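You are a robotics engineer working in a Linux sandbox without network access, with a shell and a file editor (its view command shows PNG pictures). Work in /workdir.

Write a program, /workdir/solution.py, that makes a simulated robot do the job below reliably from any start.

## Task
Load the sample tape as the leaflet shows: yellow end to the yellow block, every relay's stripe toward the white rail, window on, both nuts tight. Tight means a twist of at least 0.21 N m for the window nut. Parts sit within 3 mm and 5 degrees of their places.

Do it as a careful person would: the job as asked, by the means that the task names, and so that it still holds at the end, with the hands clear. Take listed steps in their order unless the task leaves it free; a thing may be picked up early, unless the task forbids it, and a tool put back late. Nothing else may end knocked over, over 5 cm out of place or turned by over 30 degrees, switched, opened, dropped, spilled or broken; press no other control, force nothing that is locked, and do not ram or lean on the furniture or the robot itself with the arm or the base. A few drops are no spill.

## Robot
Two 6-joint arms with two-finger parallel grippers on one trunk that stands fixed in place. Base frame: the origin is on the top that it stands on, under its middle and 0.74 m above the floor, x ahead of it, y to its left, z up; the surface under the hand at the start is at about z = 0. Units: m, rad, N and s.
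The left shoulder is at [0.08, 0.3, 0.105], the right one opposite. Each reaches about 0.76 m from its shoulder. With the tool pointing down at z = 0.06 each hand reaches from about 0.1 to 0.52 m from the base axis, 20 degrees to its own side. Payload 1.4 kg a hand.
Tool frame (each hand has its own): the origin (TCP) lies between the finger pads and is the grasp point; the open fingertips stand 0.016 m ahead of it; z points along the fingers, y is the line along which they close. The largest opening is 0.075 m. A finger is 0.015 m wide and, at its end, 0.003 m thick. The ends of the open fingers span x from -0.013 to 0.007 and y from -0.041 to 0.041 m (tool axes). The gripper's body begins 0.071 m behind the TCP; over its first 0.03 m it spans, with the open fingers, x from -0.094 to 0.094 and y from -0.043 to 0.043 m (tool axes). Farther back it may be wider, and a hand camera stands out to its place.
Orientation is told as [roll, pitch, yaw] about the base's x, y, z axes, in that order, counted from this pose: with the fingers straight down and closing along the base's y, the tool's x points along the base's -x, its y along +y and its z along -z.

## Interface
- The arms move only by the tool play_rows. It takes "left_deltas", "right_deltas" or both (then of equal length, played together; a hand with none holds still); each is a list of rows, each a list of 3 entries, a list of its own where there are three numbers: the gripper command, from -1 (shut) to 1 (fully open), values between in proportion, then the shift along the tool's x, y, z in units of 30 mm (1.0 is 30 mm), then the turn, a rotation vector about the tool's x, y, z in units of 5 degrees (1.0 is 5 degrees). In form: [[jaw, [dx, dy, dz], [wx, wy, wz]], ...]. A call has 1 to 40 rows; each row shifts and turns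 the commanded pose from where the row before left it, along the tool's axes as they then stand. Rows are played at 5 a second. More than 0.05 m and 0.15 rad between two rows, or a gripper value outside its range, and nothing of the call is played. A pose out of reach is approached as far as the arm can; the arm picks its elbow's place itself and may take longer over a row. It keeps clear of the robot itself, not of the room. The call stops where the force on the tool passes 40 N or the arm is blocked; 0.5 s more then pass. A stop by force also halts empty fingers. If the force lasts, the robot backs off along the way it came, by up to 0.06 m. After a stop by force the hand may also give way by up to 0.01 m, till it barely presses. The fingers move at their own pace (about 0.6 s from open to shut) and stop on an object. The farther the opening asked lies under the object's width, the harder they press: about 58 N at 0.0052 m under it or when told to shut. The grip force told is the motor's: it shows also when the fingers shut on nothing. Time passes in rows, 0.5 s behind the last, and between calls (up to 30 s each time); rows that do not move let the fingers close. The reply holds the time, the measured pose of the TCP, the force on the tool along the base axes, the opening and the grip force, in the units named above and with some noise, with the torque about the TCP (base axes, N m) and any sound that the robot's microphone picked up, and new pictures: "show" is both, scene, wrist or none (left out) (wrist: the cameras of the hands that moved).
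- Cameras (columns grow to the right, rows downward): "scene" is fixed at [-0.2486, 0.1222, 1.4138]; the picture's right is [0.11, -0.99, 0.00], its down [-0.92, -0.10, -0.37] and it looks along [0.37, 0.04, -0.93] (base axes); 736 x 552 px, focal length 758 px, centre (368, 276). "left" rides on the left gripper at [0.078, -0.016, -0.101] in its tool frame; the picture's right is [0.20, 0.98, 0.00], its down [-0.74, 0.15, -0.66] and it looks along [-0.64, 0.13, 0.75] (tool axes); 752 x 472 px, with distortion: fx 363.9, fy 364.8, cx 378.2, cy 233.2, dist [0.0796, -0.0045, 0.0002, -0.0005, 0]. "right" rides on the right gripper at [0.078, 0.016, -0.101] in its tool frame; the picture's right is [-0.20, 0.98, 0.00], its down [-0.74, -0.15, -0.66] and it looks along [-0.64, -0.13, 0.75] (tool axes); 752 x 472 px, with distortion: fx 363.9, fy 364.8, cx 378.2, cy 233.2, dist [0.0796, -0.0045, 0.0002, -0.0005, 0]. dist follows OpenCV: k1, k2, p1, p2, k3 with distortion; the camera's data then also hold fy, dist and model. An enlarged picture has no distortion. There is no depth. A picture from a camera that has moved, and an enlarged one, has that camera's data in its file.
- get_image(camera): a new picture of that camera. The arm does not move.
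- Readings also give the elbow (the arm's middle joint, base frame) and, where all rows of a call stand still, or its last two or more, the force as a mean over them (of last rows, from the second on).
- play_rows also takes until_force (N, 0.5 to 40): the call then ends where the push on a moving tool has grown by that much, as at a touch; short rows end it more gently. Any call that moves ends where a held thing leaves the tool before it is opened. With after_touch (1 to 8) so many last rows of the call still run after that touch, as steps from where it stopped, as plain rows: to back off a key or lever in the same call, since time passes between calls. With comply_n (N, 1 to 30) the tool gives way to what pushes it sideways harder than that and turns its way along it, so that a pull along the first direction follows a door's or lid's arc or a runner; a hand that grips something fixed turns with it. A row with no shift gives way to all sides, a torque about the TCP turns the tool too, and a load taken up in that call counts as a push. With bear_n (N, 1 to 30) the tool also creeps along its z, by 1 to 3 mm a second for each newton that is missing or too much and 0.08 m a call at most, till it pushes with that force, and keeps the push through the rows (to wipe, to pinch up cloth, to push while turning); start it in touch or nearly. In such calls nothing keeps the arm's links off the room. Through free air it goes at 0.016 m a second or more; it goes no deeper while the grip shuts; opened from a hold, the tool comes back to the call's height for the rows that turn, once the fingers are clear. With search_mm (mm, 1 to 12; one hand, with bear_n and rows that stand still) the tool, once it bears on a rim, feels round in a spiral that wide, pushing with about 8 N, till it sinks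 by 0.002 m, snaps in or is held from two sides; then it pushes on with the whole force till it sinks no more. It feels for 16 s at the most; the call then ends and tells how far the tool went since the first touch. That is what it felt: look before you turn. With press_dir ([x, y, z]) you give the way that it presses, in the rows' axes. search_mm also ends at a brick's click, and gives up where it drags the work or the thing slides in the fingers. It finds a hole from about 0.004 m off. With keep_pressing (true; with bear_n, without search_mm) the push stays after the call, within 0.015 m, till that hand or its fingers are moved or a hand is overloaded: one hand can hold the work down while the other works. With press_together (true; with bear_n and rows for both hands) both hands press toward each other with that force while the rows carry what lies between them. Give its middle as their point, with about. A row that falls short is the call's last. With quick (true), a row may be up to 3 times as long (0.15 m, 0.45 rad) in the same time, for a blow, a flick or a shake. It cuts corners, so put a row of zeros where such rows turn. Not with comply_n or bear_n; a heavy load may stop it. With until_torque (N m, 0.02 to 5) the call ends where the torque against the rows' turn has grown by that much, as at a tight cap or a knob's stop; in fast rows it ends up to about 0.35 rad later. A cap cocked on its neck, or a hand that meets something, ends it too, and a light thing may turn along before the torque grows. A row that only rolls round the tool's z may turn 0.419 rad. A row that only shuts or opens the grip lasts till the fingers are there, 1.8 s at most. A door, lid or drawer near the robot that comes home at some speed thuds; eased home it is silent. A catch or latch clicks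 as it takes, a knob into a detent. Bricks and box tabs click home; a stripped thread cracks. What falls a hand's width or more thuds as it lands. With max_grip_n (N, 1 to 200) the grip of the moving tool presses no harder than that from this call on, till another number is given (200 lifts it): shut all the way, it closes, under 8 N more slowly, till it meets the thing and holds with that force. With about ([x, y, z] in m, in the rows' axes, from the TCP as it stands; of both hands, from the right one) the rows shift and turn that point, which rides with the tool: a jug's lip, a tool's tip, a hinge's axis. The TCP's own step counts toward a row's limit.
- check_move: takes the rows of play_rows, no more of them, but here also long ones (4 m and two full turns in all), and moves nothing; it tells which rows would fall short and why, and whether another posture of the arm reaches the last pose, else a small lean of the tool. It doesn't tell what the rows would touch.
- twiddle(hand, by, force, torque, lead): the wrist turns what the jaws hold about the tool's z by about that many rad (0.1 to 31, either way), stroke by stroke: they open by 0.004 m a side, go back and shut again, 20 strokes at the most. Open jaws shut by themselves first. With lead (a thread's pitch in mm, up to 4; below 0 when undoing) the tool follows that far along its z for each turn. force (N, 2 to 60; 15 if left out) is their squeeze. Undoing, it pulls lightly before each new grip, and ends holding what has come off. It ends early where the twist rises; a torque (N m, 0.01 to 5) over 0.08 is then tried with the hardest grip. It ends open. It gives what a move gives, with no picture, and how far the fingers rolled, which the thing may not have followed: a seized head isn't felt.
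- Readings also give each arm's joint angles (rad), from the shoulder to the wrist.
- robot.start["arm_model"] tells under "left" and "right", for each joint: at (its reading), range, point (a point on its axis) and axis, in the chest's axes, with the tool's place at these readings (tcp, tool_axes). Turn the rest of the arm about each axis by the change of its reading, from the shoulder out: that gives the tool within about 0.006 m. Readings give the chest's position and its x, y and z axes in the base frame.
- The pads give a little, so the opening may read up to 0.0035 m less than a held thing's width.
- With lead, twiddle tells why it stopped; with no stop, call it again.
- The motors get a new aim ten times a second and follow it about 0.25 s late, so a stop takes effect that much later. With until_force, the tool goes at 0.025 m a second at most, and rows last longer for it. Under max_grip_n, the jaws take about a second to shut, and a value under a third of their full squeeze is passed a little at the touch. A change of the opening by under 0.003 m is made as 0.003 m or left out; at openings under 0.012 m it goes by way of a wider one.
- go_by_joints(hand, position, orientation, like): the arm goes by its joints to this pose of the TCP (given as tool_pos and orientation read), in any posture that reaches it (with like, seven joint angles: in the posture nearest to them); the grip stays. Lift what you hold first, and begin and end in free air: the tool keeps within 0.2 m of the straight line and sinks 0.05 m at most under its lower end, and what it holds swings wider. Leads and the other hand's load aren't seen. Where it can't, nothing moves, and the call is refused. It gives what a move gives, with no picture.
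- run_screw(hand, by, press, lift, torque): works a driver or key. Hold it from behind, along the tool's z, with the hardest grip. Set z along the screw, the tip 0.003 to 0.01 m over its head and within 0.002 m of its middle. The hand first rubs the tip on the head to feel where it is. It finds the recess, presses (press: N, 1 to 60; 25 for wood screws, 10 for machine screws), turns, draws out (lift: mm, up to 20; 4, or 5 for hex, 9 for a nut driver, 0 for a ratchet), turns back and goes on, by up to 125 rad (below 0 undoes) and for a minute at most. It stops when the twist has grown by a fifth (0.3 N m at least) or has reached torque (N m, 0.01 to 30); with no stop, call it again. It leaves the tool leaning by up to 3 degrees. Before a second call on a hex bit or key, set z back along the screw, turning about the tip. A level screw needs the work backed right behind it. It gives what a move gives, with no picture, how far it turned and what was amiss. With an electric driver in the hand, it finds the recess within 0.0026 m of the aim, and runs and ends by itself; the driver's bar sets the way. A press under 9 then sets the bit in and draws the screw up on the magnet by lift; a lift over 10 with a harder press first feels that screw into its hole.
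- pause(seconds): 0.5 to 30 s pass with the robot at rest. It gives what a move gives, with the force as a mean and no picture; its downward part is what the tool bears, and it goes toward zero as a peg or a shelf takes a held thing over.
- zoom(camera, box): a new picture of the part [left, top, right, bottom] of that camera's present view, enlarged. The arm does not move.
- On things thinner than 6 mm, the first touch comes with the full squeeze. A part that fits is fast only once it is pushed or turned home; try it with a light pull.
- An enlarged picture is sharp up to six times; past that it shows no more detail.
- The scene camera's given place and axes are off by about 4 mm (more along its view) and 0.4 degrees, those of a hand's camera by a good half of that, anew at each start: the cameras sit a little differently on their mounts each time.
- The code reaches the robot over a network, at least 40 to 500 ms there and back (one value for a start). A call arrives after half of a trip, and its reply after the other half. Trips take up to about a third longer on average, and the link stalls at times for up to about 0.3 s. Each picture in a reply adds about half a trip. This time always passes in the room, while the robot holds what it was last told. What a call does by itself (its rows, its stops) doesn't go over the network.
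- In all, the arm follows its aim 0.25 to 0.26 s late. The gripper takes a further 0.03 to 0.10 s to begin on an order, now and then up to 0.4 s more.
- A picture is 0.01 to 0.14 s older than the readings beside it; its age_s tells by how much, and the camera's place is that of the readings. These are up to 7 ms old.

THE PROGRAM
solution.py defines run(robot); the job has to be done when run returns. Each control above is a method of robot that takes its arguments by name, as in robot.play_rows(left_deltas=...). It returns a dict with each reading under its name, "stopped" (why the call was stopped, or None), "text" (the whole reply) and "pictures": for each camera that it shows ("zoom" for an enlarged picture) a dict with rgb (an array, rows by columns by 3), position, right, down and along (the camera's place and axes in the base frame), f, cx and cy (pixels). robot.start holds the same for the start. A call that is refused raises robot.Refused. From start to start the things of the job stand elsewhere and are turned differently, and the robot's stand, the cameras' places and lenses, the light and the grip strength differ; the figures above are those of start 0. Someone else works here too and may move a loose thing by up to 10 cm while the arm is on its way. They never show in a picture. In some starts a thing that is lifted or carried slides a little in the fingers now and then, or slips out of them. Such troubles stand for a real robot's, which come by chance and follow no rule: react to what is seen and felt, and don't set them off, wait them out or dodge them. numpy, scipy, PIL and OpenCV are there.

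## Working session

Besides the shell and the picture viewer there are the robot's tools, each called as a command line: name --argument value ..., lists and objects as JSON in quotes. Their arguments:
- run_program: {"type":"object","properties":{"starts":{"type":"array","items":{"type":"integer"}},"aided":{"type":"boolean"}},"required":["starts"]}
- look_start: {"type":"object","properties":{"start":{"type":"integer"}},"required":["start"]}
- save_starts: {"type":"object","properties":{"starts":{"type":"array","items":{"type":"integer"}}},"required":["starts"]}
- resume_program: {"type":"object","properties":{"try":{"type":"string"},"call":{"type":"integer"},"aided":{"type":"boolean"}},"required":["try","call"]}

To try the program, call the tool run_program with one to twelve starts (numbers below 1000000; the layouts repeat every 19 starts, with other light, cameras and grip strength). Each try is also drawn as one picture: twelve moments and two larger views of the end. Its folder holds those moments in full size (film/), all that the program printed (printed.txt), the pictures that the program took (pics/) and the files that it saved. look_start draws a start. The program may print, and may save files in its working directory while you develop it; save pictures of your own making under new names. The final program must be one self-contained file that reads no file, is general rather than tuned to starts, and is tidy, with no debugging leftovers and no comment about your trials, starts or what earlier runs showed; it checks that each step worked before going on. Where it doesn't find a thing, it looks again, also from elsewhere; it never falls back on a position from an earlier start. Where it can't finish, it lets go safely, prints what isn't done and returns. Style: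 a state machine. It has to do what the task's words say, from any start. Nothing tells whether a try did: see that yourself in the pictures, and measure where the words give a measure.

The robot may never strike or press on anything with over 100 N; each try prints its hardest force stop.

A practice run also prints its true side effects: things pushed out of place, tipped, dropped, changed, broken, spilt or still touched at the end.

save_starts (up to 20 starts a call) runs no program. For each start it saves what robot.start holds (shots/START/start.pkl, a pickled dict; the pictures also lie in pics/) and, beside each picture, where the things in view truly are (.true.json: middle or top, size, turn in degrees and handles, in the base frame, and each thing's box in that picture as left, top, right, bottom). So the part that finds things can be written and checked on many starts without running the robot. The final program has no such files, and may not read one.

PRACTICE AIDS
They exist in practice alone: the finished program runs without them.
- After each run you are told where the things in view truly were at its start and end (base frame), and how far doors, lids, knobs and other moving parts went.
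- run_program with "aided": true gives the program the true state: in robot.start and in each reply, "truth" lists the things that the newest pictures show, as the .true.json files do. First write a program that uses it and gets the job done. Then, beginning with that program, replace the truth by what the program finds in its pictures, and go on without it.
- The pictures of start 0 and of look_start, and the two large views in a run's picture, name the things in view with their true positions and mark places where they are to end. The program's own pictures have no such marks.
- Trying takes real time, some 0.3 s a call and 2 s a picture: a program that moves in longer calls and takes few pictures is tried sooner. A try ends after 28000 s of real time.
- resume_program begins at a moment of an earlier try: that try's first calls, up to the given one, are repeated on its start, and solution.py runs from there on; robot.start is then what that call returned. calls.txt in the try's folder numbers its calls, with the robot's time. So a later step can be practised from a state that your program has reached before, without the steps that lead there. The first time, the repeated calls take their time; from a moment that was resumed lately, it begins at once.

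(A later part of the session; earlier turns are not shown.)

```bash
cd /workdir; cat src/arm.py src/plan.py
```

```text
# ---------------------------------------------------------------- the arms

class Trouble(Exception):
    """A step did not go as it should."""


class Thing:
    def __init__(self, kind, pose):
        self.kind, self.pose, self.score, self.doubts = kind, pose, 0.0, 0

    @property
    def shape(self):
        return self.kind.shape

    @property
    def place(self):
        return self.pose[:3, 3]

    def hides(self, points, eye):
        back = inverse(self.pose)
        return self.shape.covers(carry(back, points), carry(back, eye))


class Room:
    """What is known to stand on the table, and the places where a close look found nothing."""

    def __init__(self):
        self.things, self.blanks = [Thing(BODY, np.eye(4))], []

    def gap(self, points, without=(), floor=True):
        """How far each point is from the table and the things on it, up to 5 cm."""
        gap = np.minimum(points[..., 2] + (0 if floor else 1), 0.05)
        for thing in self.things:
            if thing not in without:
                local = carry(inverse(thing.pose), points)
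                near = ((local > thing.shape.low - 0.05) & (local < thing.shape.high + 0.05)).all(-1)
                gap[near] = np.minimum(gap[near], thing.shape.gap(local[near]))
        return gap


# An arm's errors: offsets of its six joints, their give under load, the shift of its foot, and a twist of its tool.
GIVE = DEG * np.array([0, 0.1, 0.08, 0.33, 0.2, 0.2])
ERROR_SPREAD = np.r_[DEG * np.array([1, 1.2, 1.2, 2, 2, 3, 0.001, 0.1, 0.1, 0.3, 0.5, 0.5]), [2 * MM] * 3, [MM] * 3, [0.2 * DEG] * 3]
LINK_MASS = (0, 1.0, 0.9, 0.4, 0.35, 0.7)
MOST_LEAD = np.array([9 * MM, 9 * MM, 9 * MM, 1.5 * DEG])
BACK_OFF, LIFT = shift(-0.035 * EZ), shift(0.035 * EZ)
PARKED = DEG * np.array([-45, -16, 91, 80, 60, 60])
SWEEPS = DEG * np.array([[(swing, -16, 91, 80, 60, 109) for swing in np.linspace(-81, 48, 6)],
                         [(swing, -3, 83, 82, 108, -102) for swing in np.linspace(62, -60, 6)]])


class Arm:
    """One arm. `read` is the tool's pose as the motors tell it, `pose` where the tool is reckoned to be in truth."""

    def __init__(self, robot, side, room):
        self.robot, self.side, self.room = robot, side, room
        self.kin = Kinematics(robot.start["arm_model"][side], np.array(robot.start["chest position"]))
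        self.errors = np.zeros(len(ERROR_SPREAD))
        self.take(robot.start)
        lens = robot.start["pictures"][side]
        self.view, self.centre, self.f = np.array(lens["rgb"].shape[1::-1], float), np.array([lens["cx"], lens["cy"]]), lens["f"]
        self.mount = inverse(self.read) @ camera_pose(lens)
        self.aim, self.adrift, self.jaw = self.read, True, FULL_OPENING
        self.held, self.in_hand = None, None

    def take(self, reply):
        side = self.side
        self.read = frame(Rotation.from_euler("xyz", reply[side + "_orientation"]).as_matrix() @ TOOL_DOWN, reply[side + "_tool_pos"])
        self.q, self.opening = self.kin.joints(self.read), reply[side + "_opening"]
        self.push, self.twist = reply[side + "_contact_force"][2], reply[side + "_wrist_torque"][2]

    def bend(self, q, errors):
        """By how much the joints truly stand off their readings."""
        kin = self.kin
        links = kin.links(q)
        centres = [*((kin.points[k] + kin.points[k + 1]) / 2 for k in range(3)), (kin.points[3] + kin.wrist0) / 2,
                   kin.wrist0, kin.wrist0 + 0.07 * kin.tool0[:3, 2]]
        mass, moment, load = 0, 0, np.zeros(q.shape)
        for k in range(5, 0, -1):
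            mass, moment = mass + LINK_MASS[k], moment + LINK_MASS[k] * carry(links[k], centres[k])
            load[..., k] = dot(rotate(links[k], kin.axes[k]), np.cross(moment - mass * carry(links[k], kin.points[k]), -9.81 * EZ))
        return errors[:6] + (GIVE + errors[6:12]) * load

    def true_pose(self, q, errors=None):
        errors = self.errors if errors is None else errors
        return shift(errors[12:15]) @ self.kin.tool(q + self.bend(q, errors)) @ untwist(errors[15:])

    def joints(self, pose):
        """The readings at which the tool truly has this pose."""
        q = self.kin.joints(shift(-self.errors[12:15]) @ pose @ inverse(untwist(self.errors[15:])))
        return q - self.bend(q - self.errors[:6], self.errors)

    @property
    def pose(self):
        return self.true_pose(self.q)

    def strain(self, pose):
        """0 for a pose in easy reach, growing toward the ends of the joints' ranges, and infinite beyond."""
        q = self.joints(pose)
        margin = np.minimum(self.kin.margin(q), (q[..., 2] - 12 * DEG) / 2)
        wrist = carry(pose, carry(inverse(self.kin.tool0), self.kin.wrist0))
        aloof = length((wrist - self.kin.base * [1, -1, 0])[..., :2]) > 0.22
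        return np.where((margin > 4 * DEG) & (np.abs(q[..., 0]) < 125 * DEG) & aloof, np.exp(-margin / (7 * DEG)), np.inf)

    def play(self, aims, **options):
        """Commands the tool through these poses, in the motors' terms, one row each. False if a rise of torque ends that."""
        for first in range(0, len(aims), 40):
            rows = []
            for aim in aims[first:first + 40]:
                step, self.aim = twist(inverse(self.aim) @ aim), aim
                rows.append([float(np.clip(2 * self.jaw / FULL_OPENING - 1, -1, 1)), (step[:3] / 0.03).tolist(), (step[3:] / (5 * DEG)).tolist()])
            try:
                reply = self.robot.play_rows(**{self.side + "_deltas": rows}, **options)
            except self.robot.Refused as refusal:
                reply = {"stopped": str(refusal)}
            else:
                self.take(reply)
            if reply["stopped"] or "short by" in reply["text"]:
                self.aim, self.adrift = self.read, True
                if "until_torque" in options and "torque" in str(reply["stopped"]):
                    return False
                raise Trouble("%s arm: %s" % (self.side, reply["stopped"] or "out of reach"))
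        return True

    def steps(self, q0, q1, stride=0.04, angle=0.13):
        """Joint angles from q0 to q1, near enough to each other for rows."""
        T = self.kin.tool(np.linspace(q0, q1, 9))
        moves = inverse(T[:-1]) @ T[1:]
        count = 8 * max(length(moves[:, :3, 3]).max() / stride, Rotation.from_matrix(moves[:, :3, :3]).magnitude().max() / angle)
        return np.linspace(q0, q1, int(count) + 2)[1:]

    def outline(self):
        """Points of the hand and of what it holds, in the tool's axes, and the room that each should keep."""
        points, room = hand_points(max(self.jaw, self.opening))
        if self.held:
            extra = carry(self.in_hand, self.held.kind.hull)
            points, room = np.vstack([points, extra]), np.r_[room, np.zeros(len(extra))]
        return points, room

    def spare(self, poses, *without):
        """How much room the hand and what it holds have to spare in each of these poses."""
        points, keep = self.outline()
        return (self.room.gap(carry(poses[:, None], points), [self.held, *without]) - keep).min(1)

    def travel(self, goal):
        """Goes to a pose, or to joint angles, by the shortest of several routes that keeps clear of things."""
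        if self.adrift:
            with suppress(self.robot.Refused):
                angles = Rotation.from_matrix(self.aim[:3, :3] @ TOOL_DOWN).as_euler("xyz")
                self.take(self.robot.go_by_joints(hand=self.side, position=self.aim[:3, 3].tolist(), orientation=angles.tolist()))
                self.adrift = False
        start, end = self.kin.joints(self.aim), goal if goal.ndim == 1 else self.joints(goal)
        points, _ = self.outline()

        def raised(q, height):
            T = self.true_pose(q)
            return np.clip(self.joints(shift(max(height - T[2, 3], 0) * EZ) @ T), self.kin.low + 5 * DEG, self.kin.high - 5 * DEG)

        def tucked(q):
            return np.r_[np.clip(q[0], -90 * DEG, 50 * DEG), DEG * np.array([-5, 95, 80, 90]), q[5]]

        def cost(path):
            T = self.true_pose(path)
            where = carry(T[:, None], points)
            gap = np.minimum(self.room.gap(where, [self.held]), where[..., 2] - 0.03)
            wanted = np.minimum(0.03, np.minimum(*(gap[k].min() + 0.3 * length(where - where[k]).max(1) for k in (0, -1))))
            return len(path) + 4000 * np.maximum(wanted - gap.min(1), 0).max()

        routes = [[]] + [[raised(start, h), raised(end, h)] for h in (0.11, 0.15)]
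        routes.append([raised(start, 0.13), tucked(start), tucked(end), raised(end, 0.13)])
        routes = [list(zip([start] + via, via + [end])) for via in routes]
        route = min(routes, key=lambda legs: cost(np.vstack([start] + [self.steps(a, b, 0.02, 0.1) for a, b in legs])))
        self.play(self.kin.tool(np.vstack([self.steps(a, b) for a, b in route] + [end])))

    def glide(self, goal, stride=0.012, lead=np.zeros(4), **options):
        """Goes straight to a pose nearby. The command may lead it by a shift and a yaw."""
        start, end = self.aim, self.kin.tool(self.joints(goal))
        end = shift(lead[:3]) @ spin(EZ, lead[3], end[:3, 3]) @ end
        distance, angle = apart(start, end)
        count = int(max(distance / stride, angle / 0.08)) + 1
        self.play([between(start, end, (k + 1) / count) for k in range(count)], **options)

    def follow(self, goal):
        """Goes to a pose nearby, on the assumption that the soft joints will trail their command as they do now."""
        self.glide(goal, 0.005, np.clip(offset(self.read, self.aim), -MOST_LEAD, MOST_LEAD))

    def miss(self, goal):
        return offset(self.pose, goal)

    def sink(self, goal, most, size=None):
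        """Lowers the tool to a pose in short steps that also mend its place; False if it bears on something with the most
        force allowed. Joints that keep their direction keep their lag, so it never goes up. Given the size of what it holds,
        it takes its time to have the ends of that within a millimetre."""
        for _ in range(10):
            miss = self.miss(goal)
            height, aside = -miss[2], size and length(miss[:2]) + abs(miss[3]) * size / 2 > MM
            LOG("step", off=np.r_[miss[:3], 0, 0, miss[3]], push=self.push)
            if self.push > most or height < (-MM if aside else MM):
                break
            stride = 0.5 * MM if aside and height < 2 * MM else min(max(2 * MM, height / 2), height)
            self.follow(shift((height - stride) * EZ) @ goal)
        return self.push <= most

    def rub(self, radius):
        """Circles the command, so that a thing that bears on a rim slides over its place and drops in."""
        self.play([*(shift(radius * around(np.arange(13) * np.pi / 6)) @ self.aim), self.aim])

    def rise(self):
        """Lifts the tool, or draws it back where it cannot go straight up."""
        ways = np.array([LIFT @ self.pose, self.pose @ BACK_OFF])
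        self.glide(ways[np.argmax(np.isfinite(self.strain(ways)))])

    def fingers(self, opening, **options):
        self.jaw = opening
        self.play([self.aim], **options)

    def look(self, point=None, span=None):
        """A picture from the hand's camera: its whole view, or a span of so many metres about a point."""
        corner, size = np.zeros(2), self.view
        if point is not None:
            local = carry(inverse(self.pose @ self.mount), point)
            scale = self.f / max(local[2], 0.05)
            size = self.view * np.clip(span * scale / self.view[1], 1 / 6, 1)
            corner = np.clip(self.centre + scale * local[:2] - size / 2, 0, self.view - size)
        reply = self.robot.zoom(camera=self.side, box=[int(v) for v in (*corner, *(corner + size))])
        picture = Picture(reply["pictures"]["zoom"])
        picture.arm, picture.q, picture.opening = self, self.q, self.opening
        self.register(picture)
        return picture

    def register(self, picture):
        """Gives a picture of this arm its camera's true place and marks what the hand hides in it."""
        picture.tool = self.true_pose(picture.q)
        picture.pose = picture.tool @ self.mount
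        picture.hidden[:] = 0
        hide_fingers(picture, picture.opening)

    def find_mount(self, pictures):
        """Finds how the camera sits on the hand from the fingers in its pictures."""
        for picture in pictures:
            picture.pose = self.mount
            picture.hidden[:] = 0
        fit = Fit(pictures, finger_shape(pictures[0].opening), np.eye(4), (16, 12, 8, 6, 4, 3, 2), [3 * MM] * 3 + [0.25 * DEG] * 3)
        if fit.score > 0.4:
            self.mount = inverse(fit.pose) @ self.mount
        LOG("mount", score=fit.score, off=twist(fit.pose))
        for picture in pictures:
            self.register(picture)

    def viewpoints(self, point, distances):
        """Tool poses in reach from which the camera has a point in clear view, their joint angles, and how flat each view is."""
        yaw, way, tilt, distance = (a.ravel() for a in np.meshgrid(
            np.arange(0, 360, 20) * DEG, np.arange(0, 360, 45) * DEG, np.array([0, 14, 28, 42]) * DEG, distances))
        R = (spin(around(way), tilt) @ spin(EZ, yaw))[:, :3, :3] @ TOOL_DOWN
        T = frame(R, point - rotate(R, carry(self.mount, distance[:, None] * unit([0, -0.3, 1]))))
        T = T[((tilt > 0) | (way == 0)) & (self.strain(T) < 0.5)]
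        eye = carry(T, self.mount[:3, 3])
        sight = point + np.linspace(0.4, 1, 7)[:, None] * (eye - point)[:, None]
        clear = (self.spare(T) > 0.018) & (carry(T[:, None], self.outline()[0])[..., 2].min(1) > 0.07)
        clear &= self.room.gap(sight, [self.held]).min(1) > 0.01
        return T[clear], self.joints(T[clear]), np.arccos(unit(eye - point)[clear, 2])


def calibrate(arms, sightings, jig):
    """Finds the arms' errors and the jig's pose from sightings of it."""
    count = len(ERROR_SPREAD)
    play = np.diag(np.square([MM] * 3 + [0.2 * DEG] * 3))
    whiten = np.array([np.linalg.inv(np.linalg.cholesky(np.linalg.inv(fit.information) + play)) for fit in sightings])
    owner = np.array([arms.index(fit.picture.arm) for fit in sightings])
    q, seen = np.array([fit.picture.q for fit in sightings]), np.array([fit.seen for fit in sightings])

    def jig_pose(x):
        return shift([x[-3], x[-2], 0]) @ spin(EZ, x[-1])

    def misfit(x):
        off = np.zeros((len(q), 4, 4))
        for k, arm in enumerate(arms):
            mine = owner == k
            if mine.any():
                off[mine] = inverse(jig_pose(x)) @ arm.true_pose(q[mine], ERROR_SPREAD * x[k * count:(k + 1) * count]) @ arm.mount @ seen[mine]
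        off = np.einsum("nij,nj->ni", whiten, np.hstack([off[:, :3, 3], Rotation.from_matrix(off[:, :3, :3]).as_rotvec()]))
        return np.r_[(off / (1 + dot(off, off)[:, None] / 40) ** 0.25).ravel(), x[:-3]]

    x = least_squares(misfit, np.r_[np.concatenate([arm.errors / ERROR_SPREAD for arm in arms]), jig.place[:2], heading(jig.pose)], x_scale="jac").x
    for k, arm in enumerate(arms):
        arm.errors = ERROR_SPREAD * x[k * count:(k + 1) * count]
    jig.pose = jig_pose(x)
    LOG("calibrate", n=len(q), rms=np.sqrt((misfit(x)[:6 * len(q)] ** 2).mean()), worst=np.abs(misfit(x)[:6 * len(q)]).max(), pose=jig.pose)


# ---------------------------------------------------------------- choosing a grip, and where to change it

FINGER_ROOM = 0.016
HOP = 1.5


def efforts(arm, thing, poses):
    """The cost of holding a thing in each of the poses with each of its grips; infinite where the hand cannot."""
    kind = thing.kind
    T = poses[:, None, None] @ kind.grips
    tilt = np.pi - lean(T)
    cost = np.where((tilt < 52 * DEG) & (np.abs(T[..., 2, 1]) < 0.6), kind.awkward + 0.8 * tilt ** 2 + T[..., 2, 1] ** 2, np.inf)
    some = np.nonzero(np.isfinite(cost))
    cost[some] += arm.strain(T[some]) + np.maximum(arm.strain(T[some] @ BACK_OFF), arm.strain(LIFT @ T[some]))
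    some = np.nonzero(np.isfinite(cost))
    points, keep = map(np.array, zip(*(hand_points(width + FINGER_ROOM) for width in kind.widths)))
    spare = (arm.room.gap(carry(T[some][:, None], points[some[1]]), [thing]) - keep[some[1]]).min(1, initial=1)
    cost[some] += np.where(spare > 0, 0.3 * np.exp(-spare / 0.004), np.inf)
    return cost


def resting_poses(arms, thing):
    """Poses in which a thing can be put down between the arms, clear of everything else."""
    kind, room = thing.kind, arms[0].room
    spots = np.mgrid[0.13:0.41:0.02, -0.3:0.35:0.02, 0.05:0.06:1].reshape(3, -1).T
    free = room.gap(spots * [1, 1, 0.2], [thing], floor=False)
    rank = np.max([length(spots - arm.kin.base) for arm in arms], 0) + 5 * (0.05 - free)
    chosen = []
    for k in np.argsort(rank):
        if len(chosen) < (8 if kind.small else 20) and all(length(spots[k] - spot) > 0.07 for spot in chosen):
            chosen.append(spots[k])
    poses = (shift(chosen)[:, None, None] @ spin(EZ, np.arange(12) * 30 * DEG)[:, None] @ kind.faces).reshape(-1, 4, 4)
    poses[:, 2, 3] -= kind.foot(poses)
    return poses[room.gap(carry(poses[:, None], kind.hull), [thing], floor=False).min(1) > 0.015]


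class Plan:
    """The arm and the grip for a thing's next move, and its goal: the seat, or a rest from which it is taken anew."""

    def __init__(self, arms, thing, seat, spoiled=()):
        kind = thing.kind
        lying = shift(max(-kind.foot(thing.pose), 0) * EZ) @ thing.pose
        taking = np.array([efforts(arm, thing, lying[None])[0] for arm in arms])
        for grip in spoiled:
            taking[grip] += 0.5
        seating = np.array([efforts(arm, thing, seat.poses(seat.release)) for arm in arms]) + seat.awkward
        direct = onward = seating.min(1)
        if (taking + direct).min() > taking.min() + HOP:
            rests = resting_poses(arms, thing)
            holding = np.array([efforts(arm, thing, rests) for arm in arms])
            tipped = np.array([holding, np.roll(holding, -1, -1) + 0.4, np.roll(holding, 1, -1) + 0.4])[:3 if kind is RELAY else 1]
            putting = tipped.min(0) + HOP
            for _ in range(4 if len(rests) else 0):
                via = putting + (holding + onward[:, None]).min((0, 2, 3))[:, None, None]
                onward = np.minimum(direct, via.min(1))
        self.choice = a, y, p = np.unravel_index(np.argmin(taking + onward), taking.shape)
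        self.cost = (taking + onward)[a, y, p]
        self.arm, self.grip, self.width = arms[a], kind.grips[y, p], kind.widths[y]
        self.twin, self.rest = np.argmin(seating[a, :, y, p]), None
        if onward[a, y, p] < direct[a, y, p]:
            k = np.argmin(via[a, :, y, p])
            other = (p + (0, 1, -1)[np.argmin(tipped[:, a, k, y, p])]) % len(PITCHES)
            self.rest = rests[k] @ kind.grips[y, other] @ inverse(self.grip)


class Seat:
    """A part's place in the jig or in the part of another seat. The part meets that from `entry` above its place, and is
    let go `release` above it. A large part becomes one with the jig, which is then of the kind `whole`."""

    def __init__(self, name, kind, base, place, entry, release, whole=None, awkward=0.0):
        self.name, self.kind, self.base, self.place = name, kind, base, np.array(place)
        self.entry, self.release, self.whole, self.awkward = entry, release, whole, awkward
        self.thing, self.tight, self.done = None, False, False

    @property
    def pose(self):
        return self.thing.pose

    def poses(self, height=0.0):
        return self.base.pose @ shift(self.place + height * EZ) @ self.kind.twins

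    def misfit(self, pose):
        """How far the middle of a part in this pose is beside its place, and how high over that its foot is at most."""
        off = inverse(self.poses()[0]) @ pose
        foot = self.kind.hull * [1, 1, 0] + self.kind.shape.low[2] * EZ
        return length(off[:2, 3]), (carry(off, foot) - foot)[:, 2].max()

    def holds(self, pose):
        """Whether a part in this pose has dropped home. One picture tells a small part's height only roughly."""
        aside, height = self.misfit(pose)
        if not self.kind.small:
            return aside < 0.0028 and height < 0.004
        return aside < 0.0035 and height < (0.0125 if self.kind is NUT else 0.007)


def leaflet_steps(jig):
    """The seats in the order of the leaflet."""
    strip = Seat("the strip", STRIP, jig, (0, 0, PLATE_TOP), 0.02, 0.0, FILLED_JIG)
    relays = [Seat("relay %d" % (k + 1), RELAY, strip, ((k - 3.5) * POCKET_PITCH, 0, 0.0105), 0.0195, 0.0118) for k in range(8)]
    window = Seat("the window", WINDOW, jig, (0, 0, BLOCK_TOP), STUD_TOP - BLOCK_TOP, 0.0, CLOSED_JIG)
    plumb = np.where(PITCHES == 0, 0, np.inf)
    nuts = [Seat("the nut at the %s block" % end, NUT, jig, (x, 0, BLOCK_TOP + 0.014), 0.016, 0.008, awkward=plumb)
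            for end, x in (("yellow", -STUD_X), ("black", STUD_X))]
    return [strip, *relays, window, *nuts]
```

```bash
cd /workdir; cat src/hunt.py; sed -n 1,230p src/job.py
```

```text
# ---------------------------------------------------------------- finding things on the table

CELL = 0.003
GRID = np.mgrid[0:1, -0.96:0.96:CELL, -0.06:0.81:CELL][::-1, 0].transpose(1, 2, 0)
AHEAD = np.array([0.3, 0, 0])       # the middle of the hands' common workspace
BOARD = 0.004                      # half the height of the boards that things may lie on


def window(mask, border=0):
    """The rows and the columns that hold the cells of a mask."""
    return tuple(slice(max(index.min(initial=10 ** 6) - border, 0), index.max(initial=0) + border + 1) for index in np.nonzero(mask))


def top_view(pictures, grid, others):
    """Eight layers of edges and four of colours: what the pictures show at the grid's points, as if seen from above."""
    total, weights = np.zeros((12,) + grid.shape[:2], np.float32), np.full(grid.shape[:2], 0.03, np.float32)
    for picture in pictures:
        pixels, sight = picture.project(grid), picture.eye - grid
        weight = np.minimum(0.5 * sight[..., 2] / dot(sight, sight), 1).astype(np.float32) ** 4
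        seen = picture.shows(pixels) & (weight > 0.001)
        seen[seen] = picture.sees(grid[seen], others)
        if seen.any():
            rows, columns = part = window(seen, 3)
            weight = (weight * cv2.erode(seen.astype(np.float32), None, iterations=2))[part]
            edges = directions(sample(picture.tone, pixels[part]), 1)
            total[:8, rows, columns] += weight * (edges - edges.mean(0))
            total[8:, rows, columns] += weight * sample(picture.colours, pixels[part]).transpose(2, 0, 1)
            weights[part] += weight
    return total / weights


def hunt(pictures, kind, lift, others, count, wanted):
    """Scores and poses, the best first, in which a thing that lies flat so high over the table matches the pictures.
    Only the wanted cells of the grid count."""
    shape, middle = kind.sign, lift - kind.shape.low[2] * kind.small
    rim = np.flatnonzero((np.abs(shape.points[:, 2] - kind.top) < 2 * MM) & (np.abs(shape.tangents[:, 2]) < 0.1))
    rim = rim[::len(rim) // 100 + 1]
    _, field, members = np.unique(2 * shape.colour + shape.present, return_inverse=True, return_counts=True)
    marks = np.vstack([shape.points[rim], shape.spots])
    weights = np.r_[np.minimum(shape.weight[rim], 1) / len(rim), 0.3 * (shape.present - 0.5) / members[field]].astype(np.float32)
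    border = int(length(marks[:, :2]).max() / CELL) + 2
    grid, wanted = GRID[window(wanted, border)], wanted[window(wanted, border)]
    layers = np.pad(top_view(pictures, grid + (middle + kind.top) * EZ, others), ((0, 0), (border, border), (border, border)))
    part = rows, columns = window(wanted)
    best, yaws = np.zeros(wanted.shape, np.float32), np.zeros(wanted.shape)
    for yaw in np.arange(0, 1 if kind.small else 360 / len(kind.twins), 3) * DEG:
        turn, score = spin(EZ, yaw), np.zeros_like(best[part])
        kinds = np.r_[direction_index(np.cross(EZ, rotate(turn, shape.tangents[rim]))), 8 + shape.colour]
        for layer, (u, v, _), weight in zip(kinds, np.round(rotate(turn, marks) / CELL).astype(int) + border, weights):
            cv2.scaleAdd(layers[layer, v:, u:][rows, columns], float(weight), score, score)
        yaws[part][score > best[part]] = yaw
        best[part] = np.maximum(best[part], score * wanted[part])
    found = []
    while len(found) < count and best.max() > 0:
        cell = np.unravel_index(np.argmax(best), best.shape)
        found.append((best[cell], shift(grid[cell] + middle * EZ) @ spin(EZ, yaws[cell])))
        best[length(grid - grid[cell]) < (0.02 if kind.small else 0.05)] = 0
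    return found


def within(place, radius):
    """The cells of the grid that are near a place."""
    return length((GRID - place)[..., :2]) < radius


def sighting(picture, kind, guess, others):
    """The fit of the jig from a rough guess, if the picture shows enough of it and bears it out."""
    if len(Edges(picture, kind.shape, guess, others).index) > 350:
        fit = best_fit(picture, kind, [slid(picture, kind, guess @ spin(EZ, a * DEG), 50, others) for a in (-6, -3, 0, 3, 6)], 10, others)
        if fit.score > kind.belief + 0.05:
            fit.picture, fit.seen = picture, inverse(picture.pose) @ fit.pose
            return fit


def find_leaflet(pictures, others):
    fits = [Fit(pictures, LEAFLET.shape, pose, (20, 14, 10, 7, 5), (0.02, 0.02, MM, 0.2 * DEG, 0.2 * DEG, 0.1), others=others)
            for _, pose in hunt(pictures, LEAFLET, 0, others, 3, within(AHEAD, 0.5))]
    LOG("leaflet", scores=[round(fit.score, 2) for fit in fits], pose=max(fits, key=lambda fit: fit.score).pose)
    return [Thing(LEAFLET, fit.pose) for fit in sorted(fits, key=lambda fit: fit.score)[-1:] if fit.score > LEAFLET.belief]


def find_parts(pictures, kind, room, middle, radius):
    """Things of a kind that may lie within a radius of a place, besides those that are known, the likeliest first."""
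    wanted = within(middle, radius) & (room.gap(GRID + 0.012 * EZ, floor=False) > 0.004)
    found = []
    for score, pose in hunt(pictures, kind, BOARD, room.things, 24 if kind is NUT else 14 if kind.small else 4, wanted):
        thing = Thing(kind, pose)
        hull = carry(shift(4 * MM * EZ) @ pose, kind.hull[kind.hull[:, 2] > kind.top - 2 * MM])
        views = sorted(pictures, key=lambda picture: length(picture.eye - thing.place) - 2 * picture.sees(hull, room.things).mean())
        cloud = carry(pose, 1.5 * kind.hull + 0.01 * unit(kind.hull))
        fits = [(recognise(picture, thing, picture.hiding(cloud, room.things)), unit(thing.place - picture.eye)) for picture in views[:3]]
        scores = [fit.score * (length(np.cross(fit.pose[:3, 3] - thing.place, ray)) < 0.012 + kind.size / 6) for fit, ray in fits]
        thing.rank = 2 * score + np.sort(scores)[-2:].mean() - 4 * max(length(thing.place - middle) - 0.8 * radius, 0)
        thing.rank -= 0.4 * sum(length(thing.place - blank) < 0.025 for blank in room.blanks)
        found.append(thing)
    found.sort(key=lambda thing: -thing.rank)
    LOG("found", kind=kind.name, things=[(round(t.rank, 2), t.place.round(3).tolist(), round(heading(t.pose) / DEG)) for t in found[:11 if kind is RELAY else 4]])
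    return found


# ---------------------------------------------------------------- the job

PATIENCE = 80                      # states that one step of the leaflet may take
WORK_RADIUS = 0.68                 # about the jig, where parts are looked for
TOUCH = 3.0                        # N
SNUG, TIGHT, ENOUGH = 0.2, 0.45, 0.3   # N m as read at the wrist, whose friction adds up to 0.09 to the nut's twist


class Job:
    """The state machine: each state is a method that returns the next one."""

    def __init__(self, robot):
        self.robot, self.room = robot, Room()
        self.arms = [Arm(robot, side, self.room) for side in ("left", "right")]
        self.jig = Thing(JIG, np.eye(4))
        self.seats = leaflet_steps(self.jig)
        self.arm = self.seat = self.thing = self.plan = None
        self.patience, self.mishaps, self.spoiled, self.eyes = PATIENCE, 0, [], []
        self.surveys, self.pictures, self.sightings = 0, [], []

    def run(self, state):
        while state and self.patience:
            self.patience -= 1
            LOG("state", name=state.__name__)
            try:
                state = state()
            except Trouble as trouble:
                LOG("trouble", text=str(trouble))
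                print("Trying again after this:", trouble)
                state = self.recover
        self.retire()

    # ---- helpers

    def use(self, arm):
        """One arm works at a time while the other is parked."""
        for other in self.arms:
            if other is not arm and self.arm in (None, other):
                other.travel(PARKED)
        self.arm = arm

    def loose(self, kind):
        seated = [seat.thing for seat in self.seats]
        return [thing for thing in self.room.things if thing.kind is kind and thing not in seated]

    def beside(self, thing):
        """The things near a thing that may hide parts of it."""
        return [other for other in self.room.things[1:] if other is not thing
                and length(other.place - thing.place) < (other.kind.size + thing.kind.size) / 2 + 0.04]

    def view(self, place, distances):
        """Brings a hand's camera to a clear view of a place, from another side than lately."""
        arms = sorted(self.arms, key=lambda arm: length(place - arm.kin.base) - 0.1 * (arm is self.arm))
        for arm in [self.arm] if self.arm.held else arms:
            arm.jaw = 0.0 if arm.held else FULL_OPENING
            T, q, flat = arm.viewpoints(place, distances)
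            if len(q):
                eyes = carry(T, arm.mount[:3, 3])
                cost = 2 * np.abs(flat - 27 * DEG) + 0.4 * np.abs(q - arm.q).max(1) + 4 * length(eyes - place)
                best = np.argmin(cost + sum(np.exp(-length(eyes - eye) / 0.06) for eye in self.eyes[-4:]))
                self.eyes.append(eyes[best])
                self.use(arm)
                return arm.travel(q[best])
        raise Trouble("there is no clear view of %s" % place.round(2))

    def view_thing(self):
        self.view(self.thing.place, (0.19, 0.23, 0.28) if self.thing.kind.small else (0.26, 0.33))

    def close_up(self):
        if self.arm.held:
            self.thing.pose = self.arm.pose @ self.arm.in_hand
        return self.arm.look(self.thing.place, 0.09 if self.thing.kind.small else 0.3)

    def feel(self, picture):
        """Finds how the held thing sits in the fingers, where it may have slid or swung."""
        arm, thing = self.arm, self.thing
        options = dict(others=self.beside(thing), lit=False, slack=(3 * MM, MM, 3 * MM, DEG, 3 * DEG, DEG), axes=arm.in_hand[:3, :3])
        guesses = picture.tool @ spin(EY, DEG * np.array([0, -5, 5, -11, 11, -18, 18]), PAD) @ arm.in_hand
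        fit = refine(picture, thing.kind, guesses[0], 1.5, **options)
        if fit.score < 0.88 * thing.score:
            fit = best_fit(picture, thing.kind, [fit.pose] + [slid(picture, thing.kind, guess, 8) for guess in guesses], 3, **options)
        LOG("fit", kind=thing.kind.tag, pose=fit.pose, score=fit.score, step="held", off=twist(inverse(picture.tool) @ fit.pose @ self.plan.grip), others=[(o.kind.tag, o.pose) for o in self.beside(thing)])
        if fit.score < thing.kind.belief - 0.1:
            raise Trouble("the %s is not seen in the fingers" % thing.kind.name)
        thing.pose, thing.score, arm.in_hand = fit.pose, fit.score, inverse(picture.tool) @ fit.pose

    def let_go(self):
        arm = self.arm
        self.thing.pose = arm.pose @ arm.in_hand
        arm.fingers(arm.opening + 0.012)
        arm.held = None
        arm.rise()

    def place_jig(self, pose):
        """Moves the jig, and what is seated in it, to where it was seen."""
        for seat in self.seats:
            if seat.thing:
                seat.thing.pose = pose @ inverse(self.jig.pose) @ seat.thing.pose
        self.jig.pose = pose

    def find_jig(self):
        """Finds the jig, and the strip if a relay is to go into it, in the camera's whole view. False if it is not there."""
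        picture, jig, others = self.arm.look(), self.jig, self.beside(self.jig)
        flat = shift(jig.place * [1, 1, 0]) @ spin(EZ, heading(jig.pose))
        guesses = [flat] + [slid(picture, jig.kind, flat @ spin(EZ, a * DEG), 11, others) for a in (0, -2, 2)]
        fit = best_fit(picture, jig.kind, guesses, 4, others, slack=(5 * MM, 5 * MM, 1.5 * MM, 0.3 * DEG, 0.3 * DEG, 2 * DEG))
        LOG("fit", kind=jig.kind.tag, pose=fit.pose, score=fit.score, step="wide", others=[(o.kind.tag, o.pose) for o in others])
        if fit.score > jig.kind.belief:
            self.place_jig(fit.pose)
            self.find_pockets(picture, MM)
        return fit.score > jig.kind.belief

    def find_pockets(self, picture, play):
        """Finds where the strip lies within the play that the jig gives it."""
        if self.thing.kind is RELAY:
            strip = self.seat.base
            slack = (play, play, 0.1 * MM, 0.05 * DEG, 0.05 * DEG, play / 0.15)
            fit = refine(picture, STRIP, strip.pose, 2 * play / MM, [self.thing], slack=slack)
            LOG("fit", kind="STRIP", pose=fit.pose, score=fit.score, step="pockets", off=twist(inverse(self.jig.pose) @ fit.pose), others=[("RELAY", self.thing.pose)])
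            if fit.score > 0.3:
                strip.thing.pose = fit.pose

    def over(self, height):
        """The tool's pose that has the held thing so high over its seat."""
        return self.seat.poses(height)[self.plan.twin] @ inverse(self.arm.in_hand)

    def sight(self, anchor):
        """Finds the held thing and its seat in one picture; returns how high over its place the thing's foot is at most."""
        picture = self.close_up()
        self.feel(picture)
        kind, others, slack = self.jig.kind, self.beside(self.jig), np.array([0.7 * MM, 0.7 * MM, 0.2 * MM, 0.06 * DEG, 0.06 * DEG, 0.2 * DEG])
        near = refine(picture, kind, anchor, 2, others, slack=slack)
        far = refine(picture, kind, slid(picture, kind, anchor, 9, others), 2, others, slack=3 * slack)
        fit = far if far.score > near.score + 0.05 else near
        LOG("fit", kind=kind.tag, pose=fit.pose, score=fit.score, step="site", off=twist(inverse(anchor) @ fit.pose), others=[(o.kind.tag, o.pose) for o in others])
        self.place_jig(fit.pose)
        self.find_pockets(picture, 0.5 * MM)
        LOG("miss", off=twist(inverse(self.seat.poses()[self.plan.twin]) @ self.thing.pose))
        return self.seat.misfit(self.thing.pose)[1]

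    # ---- states: looking over the table

    def survey(self):
        """Sweeps each hand's camera over the table and finds the jig in the pictures."""
        jig, body, calibrated = self.jig, self.room.things[:1], self.jig in self.room.things
        self.surveys, self.pictures, self.sightings, self.thing, self.plan = self.surveys + 1, [], [], None, None
        for arm in self.arms:
            self.use(arm)
            arm.jaw = FULL_OPENING
            for sweep in SWEEPS - DEG * np.array([(self.surveys - 1) % 3 * 8, 0, 0, 0, 0, 0]):
                pictures = [arm.travel(q) or arm.look() for q in sweep]
                if not calibrated and len(self.pictures) % SWEEPS[..., 0].size == 0:
                    arm.find_mount(pictures)
                for _, guess in hunt(pictures, jig.kind, 0, body, 1, within(AHEAD, 0.45)):
                    self.sightings += filter(None, (sighting(picture, jig.kind, guess, body) for picture in pictures))
                self.pictures += pictures
        if len(self.sightings) < 2:
            raise Trouble("the jig is not in sight")
        best = max(self.sightings, key=lambda fit: fit.score * fit.count).pose
        self.place_jig(shift(best[:3, 3] * [1, 1, 0]) @ spin(EZ, heading(best)))
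        return self.take_stock if calibrated else self.gauge

    def gauge(self):
        """Finds how far each arm's readings are off, by looking at the jig from postures that differ as much as possible."""
        jig, room = self.jig, self.room
        self.recalibrate()
        room.things[1:] = [jig] + find_leaflet(self.pictures, room.things[:1])
        for arm in self.arms[::-1]:
            self.use(arm)
            _, q, flat = arm.viewpoints(jig.place + 0.03 * EZ, (0.22, 0.3, 0.4))
            used = [SWEEPS[0, 0]]
            for _ in range(min(len(q), 6)):
                novelty = np.min([length((q - other) * [1, 1, 1, 1.5, 1.5, 0.6]) for other in used], 0)
                used.append(q[np.argmax(novelty - 3 * np.maximum(flat - 50 * DEG, 0))])
                arm.travel(used[-1])
                self.sightings += filter(None, [sighting(arm.look(), jig.kind, jig.pose, room.things[:1])])
                calibrate(self.arms, self.sightings, jig)
        self.recalibrate()
        return self.take_stock

    def recalibrate(self):
        calibrate(self.arms, self.sightings, self.jig)
        for picture in self.pictures:
            picture.arm.register(picture)

    def take_stock(self):
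        """Finds the leaflet, and as many parts of each kind as are still needed, in the pictures of the survey."""
        room, seated = self.room, [seat.thing for seat in self.seats]
        room.things[2:] = [thing for thing in room.things if thing in seated] + find_leaflet(self.pictures, room.things[:2])
        for kind in (STRIP, WINDOW, RELAY, NUT):
            needed = sum(seat.kind is kind and not seat.thing for seat in self.seats)
            if needed:
                room.things += find_parts(self.pictures, kind, room, self.jig.place, WORK_RADIUS)[:needed]
        self.pictures, self.sightings = [], []
        return self.choose

    def search(self):
        """Looks round the place where a thing is missed, and gives it up if that has not helped before."""
        thing, room, pictures = self.thing, self.room, []
        thing.doubts += 1
        room.things.remove(thing)
        if thing.doubts > 2:
            room.blanks.append(thing.place)
            return self.choose
        for _ in range(3):
            self.view(thing.place, (0.3, 0.36))
            pictures.append(self.arm.look())
        for found in find_parts(pictures, thing.kind, room, thing.place, 0.2)[:1]:
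            thing.pose = found.pose
            room.things.append(thing)
            return self.inspect
        return self.choose

    def seek_jig(self):
        """Looks round the place where the jig is missed."""
        jig, others = self.jig, [thing for thing in self.room.things if thing.kind in (BODY, LEAFLET)]
        for _ in range(4):
            self.view(jig.place + 0.03 * EZ, (0.3, 0.36))
            picture = self.arm.look()
            for fit in filter(None, (sighting(picture, jig.kind, guess, others) for _, guess in hunt([picture], jig.kind, 0, others, 2, within(jig.place, 0.2)))):
                LOG("fit", kind=jig.kind.tag, pose=fit.pose, score=fit.score, step="seek", others=[])
                self.place_jig(fit.pose)
                return self.bring if self.arm.held else self.choose
        raise Trouble("the jig is not where it was")

    # ---- states: fetching a part

    def choose(self):
```

```bash
cd /workdir; sed -n 230,470p src/job.py; cat src/devlog.py src/dev.py
```

```text
    def choose(self):
        """Takes up the leaflet's next step, with the part that is nearest to the jig."""
        seat = next((seat for seat in self.seats if not seat.done), None)
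        if seat is not self.seat:
            self.seat, self.patience, self.mishaps = seat, PATIENCE, 0
        if not seat:
            return None
        self.plan, self.spoiled = None, []
        self.thing = seat.thing or min(self.loose(seat.kind), key=lambda thing: length(thing.place - self.jig.place), default=None)
        return self.check if seat.thing else self.inspect if self.thing else self.survey

    def inspect(self):
        thing = self.thing
        self.view_thing()
        fit = recognise(self.close_up(), thing, self.beside(thing))
        LOG("fit", kind=thing.kind.tag, pose=fit.pose, score=fit.score, step="inspect", others=[(o.kind.tag, o.pose) for o in self.beside(thing)])
        if fit.score < thing.kind.belief:
            return self.search
        thing.pose, thing.doubts = fit.pose, 0
        if self.seat.holds(fit.pose) and apart(fit.pose, self.seat.poses()[0])[1] < 20 * DEG:
            self.seat.thing = thing
            return self.check
        return self.approach

    def approach(self):
        """Plans a grip, brings the hand before the thing and makes sure that it is still there."""
        thing = self.thing
        self.plan = plan = Plan(self.arms, thing, self.seat, self.spoiled)
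        LOG("plan", side=plan.arm.side, choice=plan.choice, cost=plan.cost, rest=plan.rest)
        if np.isinf(plan.cost):
            raise Trouble("no hand can take the %s" % thing.kind.name)
        self.use(plan.arm)
        plan.arm.jaw = plan.width + FINGER_ROOM
        plan.arm.travel(thing.pose @ plan.grip @ BACK_OFF)
        fit = recognise(self.close_up(), thing, self.beside(thing), anew=False)
        LOG("fit", kind=thing.kind.tag, pose=fit.pose, score=fit.score, step="approach", others=[(o.kind.tag, o.pose) for o in self.beside(thing)])
        if fit.score < thing.kind.belief:
            self.spoiled.append(plan.choice)
            return self.inspect
        pose = min(fit.pose @ thing.kind.twins, key=lambda twin: apart(twin, thing.pose)[1])
        distance, angle = apart(pose, thing.pose)
        thing.pose = pose
        return self.grasp if distance < 0.012 and angle < 17 * DEG else self.approach

    def grasp(self):
        arm, thing, kind = self.arm, self.thing, self.thing.kind
        goal = thing.pose @ self.plan.grip
        arm.glide(goal @ shift(-0.018 * EZ))
        most = arm.push + 3 * TOUCH
        for back in (0.009, 0.003, 0, 0, 0):
            arm.follow(goal @ shift(-back * EZ))
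            miss = arm.miss(goal)
            LOG("step", off=np.r_[miss[:3], 0, 0, miss[3]], push=arm.push)
            if arm.push > most:
                raise Trouble("the fingers meet something at the %s" % kind.name)
            if not back and length(miss[:2]) < 1.5 * MM and miss[2] > -MM:
                break
        arm.fingers(0.0, max_grip_n=kind.force)
        arm.in_hand = inverse(arm.pose) @ thing.pose
        LOG("closed", opening=arm.opening, width=self.plan.width, off=twist(arm.in_hand @ self.plan.grip))
        if not -0.005 < arm.opening - self.plan.width < 0.003:
            raise Trouble("the %s is not between the fingers" % kind.name)
        arm.held, arm.in_hand[1, 3], thing.score = thing, 0, np.inf
        arm.rise()
        self.feel(self.close_up())
        return self.bring if self.plan.rest is None else self.set_down

    def set_down(self):
        """Puts the thing down on the table, to take it anew."""
        arm = self.arm
        goal = self.plan.rest @ self.plan.grip
        goal[2, 3] -= self.thing.kind.foot(goal @ arm.in_hand)
        arm.travel(LIFT @ goal)
        arm.glide(shift(0.016 * EZ) @ goal)
        arm.sink(shift(-0.005 * EZ) @ goal, arm.push + TOUCH)
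        self.let_go()
        self.thing.pose, self.plan, self.spoiled = levelled(self.thing.pose), None, []
        return self.inspect

    # ---- states: seating a part

    def bring(self):
        """Carries the thing to the jig, and looks at that from beside the seat, where the thing does not hide it."""
        arm, across = self.arm, self.jig.pose[:3, 1]
        above = self.over(max(self.seat.entry + 0.015, 0.07 - self.thing.kind.foot(self.seat.poses()[0])))
        across = across * np.sign(across @ rotate(above, arm.mount[:3, 3]))
        views = shift(np.outer((-0.05, 0.07, -0.03, 0), across)) @ above
        views = views[np.isfinite(arm.strain(views)) & (arm.spare(views) > 0.005)]
        if not len(views):
            raise Trouble("this grip does not reach the place of %s" % self.seat.name)
        arm.travel(views[0])
        self.feel(self.close_up())
        return self.insert if self.find_jig() else self.seek_jig

    def insert(self):
        """Lowers the thing through the rim of its seat, rubbing it in if it catches there, and on as far as the fingers go."""
        arm, seat, anchor, size = self.arm, self.seat, self.jig.pose, self.thing.kind.size
        for _ in range(4):
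            if np.isinf(arm.strain(self.over(seat.entry))):
                break
            arm.glide(self.over(seat.entry + 0.022))
            arm.glide(self.over(seat.entry + 0.012))
            most = arm.push + TOUCH
            arm.sink(self.over(seat.entry + 0.005), most + TOUCH)
            most = (most + arm.push + TOUCH) / 2
            self.sight(anchor)
            arm.sink(self.over(seat.entry + 0.0015), most, size)
            for radius in (4 * MM, 6 * MM, 8 * MM):
                if arm.sink(self.over(seat.entry - 0.005), most):
                    break
                LOG("rub", radius=radius)
                arm.rub(radius)
            if self.sight(anchor) < seat.entry - 0.002:
                heights = seat.release + np.arange(0, 0.008, 0.0005)
                tips = carry(np.array([self.over(height) for height in heights])[:, None], hand_points(arm.opening)[0])
                arm.sink(self.over(heights[np.argmax(self.room.gap(tips, [self.thing]).min(1) > 0.5 * MM)]), most)
                LOG("miss", off=twist(inverse(self.seat.poses()[self.plan.twin]) @ arm.pose @ arm.in_hand))
                self.let_go()
                seat.thing, self.thing.pose = self.thing, seat.poses()[self.plan.twin]
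                return self.check
        raise Trouble("%s does not go into its place" % seat.name)

    def check(self):
        """Looks whether the thing sits as it should; if not, it counts as loose again."""
        seat, thing = self.seat, self.seat.thing
        self.thing, kind = thing, thing.kind
        for _ in range(3):
            self.view_thing()
            if not self.find_jig():
                return self.seek_jig
            picture, others = self.close_up(), self.beside(thing)
            guesses = [seat.poses(height)[0] for height in ((0, 0.004, 0.008) if kind is NUT else (0,))]
            fit = best_fit(picture, kind, guesses, 2.5, others, slack=[3 * MM] * 3 + [DEG, DEG, 3 * DEG])
            right_way = kind is not STRIP or yellow_ends(picture, fit.pose, others)[0] > 0.3
            LOG("fit", kind=kind.tag, pose=fit.pose, score=fit.score, step="check", off=twist(inverse(seat.poses()[0]) @ fit.pose), right_way=right_way, others=[(o.kind.tag, o.pose) for o in others])
            if fit.score > kind.belief and seat.holds(fit.pose) and right_way:
                if kind is NUT and not (seat.tight and seat.misfit(fit.pose)[1] < 0.005):
                    return self.tighten
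                if seat.whole:
                    self.jig.kind = seat.whole
                    self.room.things.remove(thing)
                seat.done = True
                return self.choose
        seat.thing, seat.tight = None, False
        raise Trouble("%s does not sit in its place" % seat.name)

    def stroke(self, arm):
        """The tool's poses for the longest clockwise turn that an arm can give the nut."""
        arm.jaw = NUT.widths[0] + FINGER_ROOM
        poses = self.seat.poses(-0.002)[0] @ spin(EZ, np.arange(90) * -8 * DEG) @ frame(TOOL_DOWN) @ shift(-TIP[2] * EZ)
        fine = (arm.strain(poses) < 0.5) & (arm.strain(LIFT @ poses) < 0.55) & (arm.spare(poses, self.thing) > 0.003)
        return poses[max(np.split(np.arange(len(poses)), np.flatnonzero(~fine)), key=len)[1:]]

    def pull(self):
        """Turns the gripped nut on in small steps till it is tight or the fingers slide round it; returns the twist reached."""
        arm, twists = self.arm, [0, 0]
        while len(twists) < 16 and np.mean(twists[-2:]) <= TIGHT:
            arm.play([arm.aim @ spin(EZ, 2 * DEG)])
            twists.append(arm.twist)
        LOG("pull", twists=np.round(twists[2:], 2).tolist())
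        return np.convolve(twists, [0.5, 0.5]).max()

    def tighten(self):
        """Turns the nut down in strokes until the twist rises, then on in small steps to its full twist."""
        arm, stroke = max(((arm, self.stroke(arm)) for arm in self.arms), key=lambda pair: len(pair[1]) + 8 * (pair[0] is self.arm))
        if len(stroke) < 6:
            raise Trouble("no hand can turn %s" % self.seat.name)
        self.use(arm)
        self.plan, aims, wide = None, arm.kin.tool(arm.joints(stroke)), arm.jaw
        arm.travel(LIFT @ stroke[0])
        snug, pulls = False, []
        for left in range(500 // len(stroke), -1, -1):
            arm.glide(stroke[0])
            arm.follow(stroke[0])
            arm.fingers(0.0, max_grip_n=200)
            LOG("stroke", left=left, opening=arm.opening, off=np.r_[arm.miss(stroke[0])[:3], 0, 0, 0], n=len(stroke))
            if abs(arm.opening - NUT.widths[0]) > 0.005:
                raise Trouble("the nut is not between the fingers")
            if snug or not left:
                pulls.append(self.pull())
                snug = pulls[-1] > ENOUGH
            else:
                snug = not arm.play(aims, until_torque=SNUG)
            arm.fingers(wide)
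            self.seat.tight = max(pulls, default=0) > ENOUGH
            if self.seat.tight and (max(pulls) > TIGHT or len(pulls) > 2):
                break
            here = np.argmin(length(arm.joints(stroke) - arm.q))
            arm.play(aims[here::-1][::2], quick=True)
        arm.rise()
        return self.check

    # ---- states: when something is amiss

    def recover(self):
        """Takes the hand out of the way, puts down what it still holds, and has the step taken up again."""
        arm = self.arm
        self.mishaps += 1
        if arm.held and arm.opening > self.plan.width / 2:
            return self.put_aside
        arm.fingers(min(max(arm.jaw, arm.opening + 0.012), FULL_OPENING))
        if arm.held:
            self.thing.pose = levelled(arm.pose @ arm.in_hand)
            self.thing.pose[2, 3] -= self.thing.kind.foot(self.thing.pose)
        lost, arm.held = arm.held, None
        if arm.pose[2, 3] < 0.11:
            arm.rise()
        if self.plan:
            self.spoiled.append(self.plan.choice)
        if not self.thing or self.mishaps % 3 == 0:
            return self.survey
        if not self.seat.thing and self.thing not in self.room.things:
            return self.choose
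        return self.check if self.seat.thing else self.search if lost else self.inspect

    def put_aside(self):
        arm, (_, yaw, pitch) = self.arm, self.plan.choice
        if arm.pose[2, 3] < 0.11:
            arm.rise()
        rests = resting_poses(self.arms, self.thing)
        costs = efforts(arm, self.thing, rests)[:, yaw, pitch] + lean(rests)
        if not np.isfinite(costs).any():
            raise Trouble("there is no room to put the %s down" % self.thing.kind.name)
        self.plan.rest = rests[np.argmin(costs)]
        return self.set_down

    def retire(self):
        """Puts down what is still held, takes the hands clear and tells what is not done."""
        with suppress(Trouble):
            if self.arm.held:
                self.put_aside()()
        with suppress(Trouble):
            self.arm.fingers(FULL_OPENING)
            self.arm.travel(PARKED)
        undone = [seat.name for seat in self.seats if not seat.done]
        print("Not done: " + ", ".join(undone) + "." if undone else "The tape is loaded, the window is on and both nuts are tight.")


import pickle as _pickle, time as _time


class Logged:
    """Development only: records every call and reply."""
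    def __init__(self, robot):
        self._r = robot; self.start = robot.start; self.Refused = robot.Refused
        self._f = open("log.pkl", "wb"); self._n = 0; self.truth = robot.start.get("truth"); self.time = 0
        self._put("start", {}, robot.start)

    def _put(self, name, kw, r):
        r = dict(r)
        if r.get("pictures"):
            r["pictures"] = {c: dict(p, rgb=cv2.imencode(".png", p["rgb"])[1]) for c, p in r["pictures"].items()}
        _pickle.dump((name, kw, r), self._f); self._f.flush()

    def note(self, what, **kw):
        _pickle.dump(("note", dict(kw, what=what, call=self._n, time=self.time), {}), self._f); self._f.flush()

    def __getattr__(self, name):
        fn = getattr(self._r, name)
        def call(**kw):
            r = fn(**kw); self._n += 1
            self.truth = r.get("truth", self.truth); self.time = r.get("time", self.time)
            self._put(name, kw, r)
            return r
        return call


KINDS = {"tape jig": JIG, "carrier strip": STRIP, "relay": RELAY, "jig window": WINDOW, "window nut": NUT, "leaflet": LEAFLET}
def true_thing(t):
    k = KINDS[t["name"]]; c = np.array(t["centre"]); R = spin(EZ, t["yaw"] * DEG)
    off = {JIG: (0, 0, -c[2]), STRIP: (0, 0, -.0105), WINDOW: (0, 0, -.0125), LEAFLET: (0, -.0965, -c[2])}.get(k, (0, 0, 0))
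    return Thing(k, shift(c) @ R @ shift(off))

for _n, _k in list(globals().items()):
    if isinstance(_k, Kind): _k.tag = _n

_look = Arm.look
def logged_look(self, *a):
    p = _look(self, *a); LOG("picture", side=self.side, pose=p.pose, tool=p.tool, opening=p.opening, q=p.q, mount=self.mount); return p
Arm.look = logged_look

import io as _io, base64 as _b64, zlib as _zlib
def snapshot(job):
    names = {id(v): k for k, v in globals().items() if isinstance(v, (type, Kind))}
    names.update({id(v.shape): k + ".shape" for k, v in globals().items() if isinstance(v, Kind)})
    names[id(job.robot)] = "robot"
    class P(_pickle.Pickler):
        def persistent_id(self, o): return names.get(id(o))
    if job.pictures: return ""
    f = _io.BytesIO(); P(f).dump(job); return _b64.b64encode(_zlib.compress(f.getvalue())).decode()

def restore(text, robot):
    class U(_pickle.Unpickler):
        def persistent_load(self, name): return eval(name, globals(), dict(robot=robot))
    return U(_io.BytesIO(_zlib.decompress(_b64.b64decode(text)))).load()

RESUME = None
def run(robot):
    global LOG
    robot = Logged(robot)
    job = restore(RESUME[1], robot) if RESUME else None
    def LOG(what, **kw):
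        robot.note(what, **kw)
        if what == "state": robot.note("snapshot", name=kw["name"], text=snapshot(job))
    try:
        if RESUME: job.run(getattr(job, RESUME[0]))
        else:
            job = Job(robot); job.run(job.survey)
    except Trouble as e:
        LOG("trouble", text=str(e)); print("TROUBLE", e)
```

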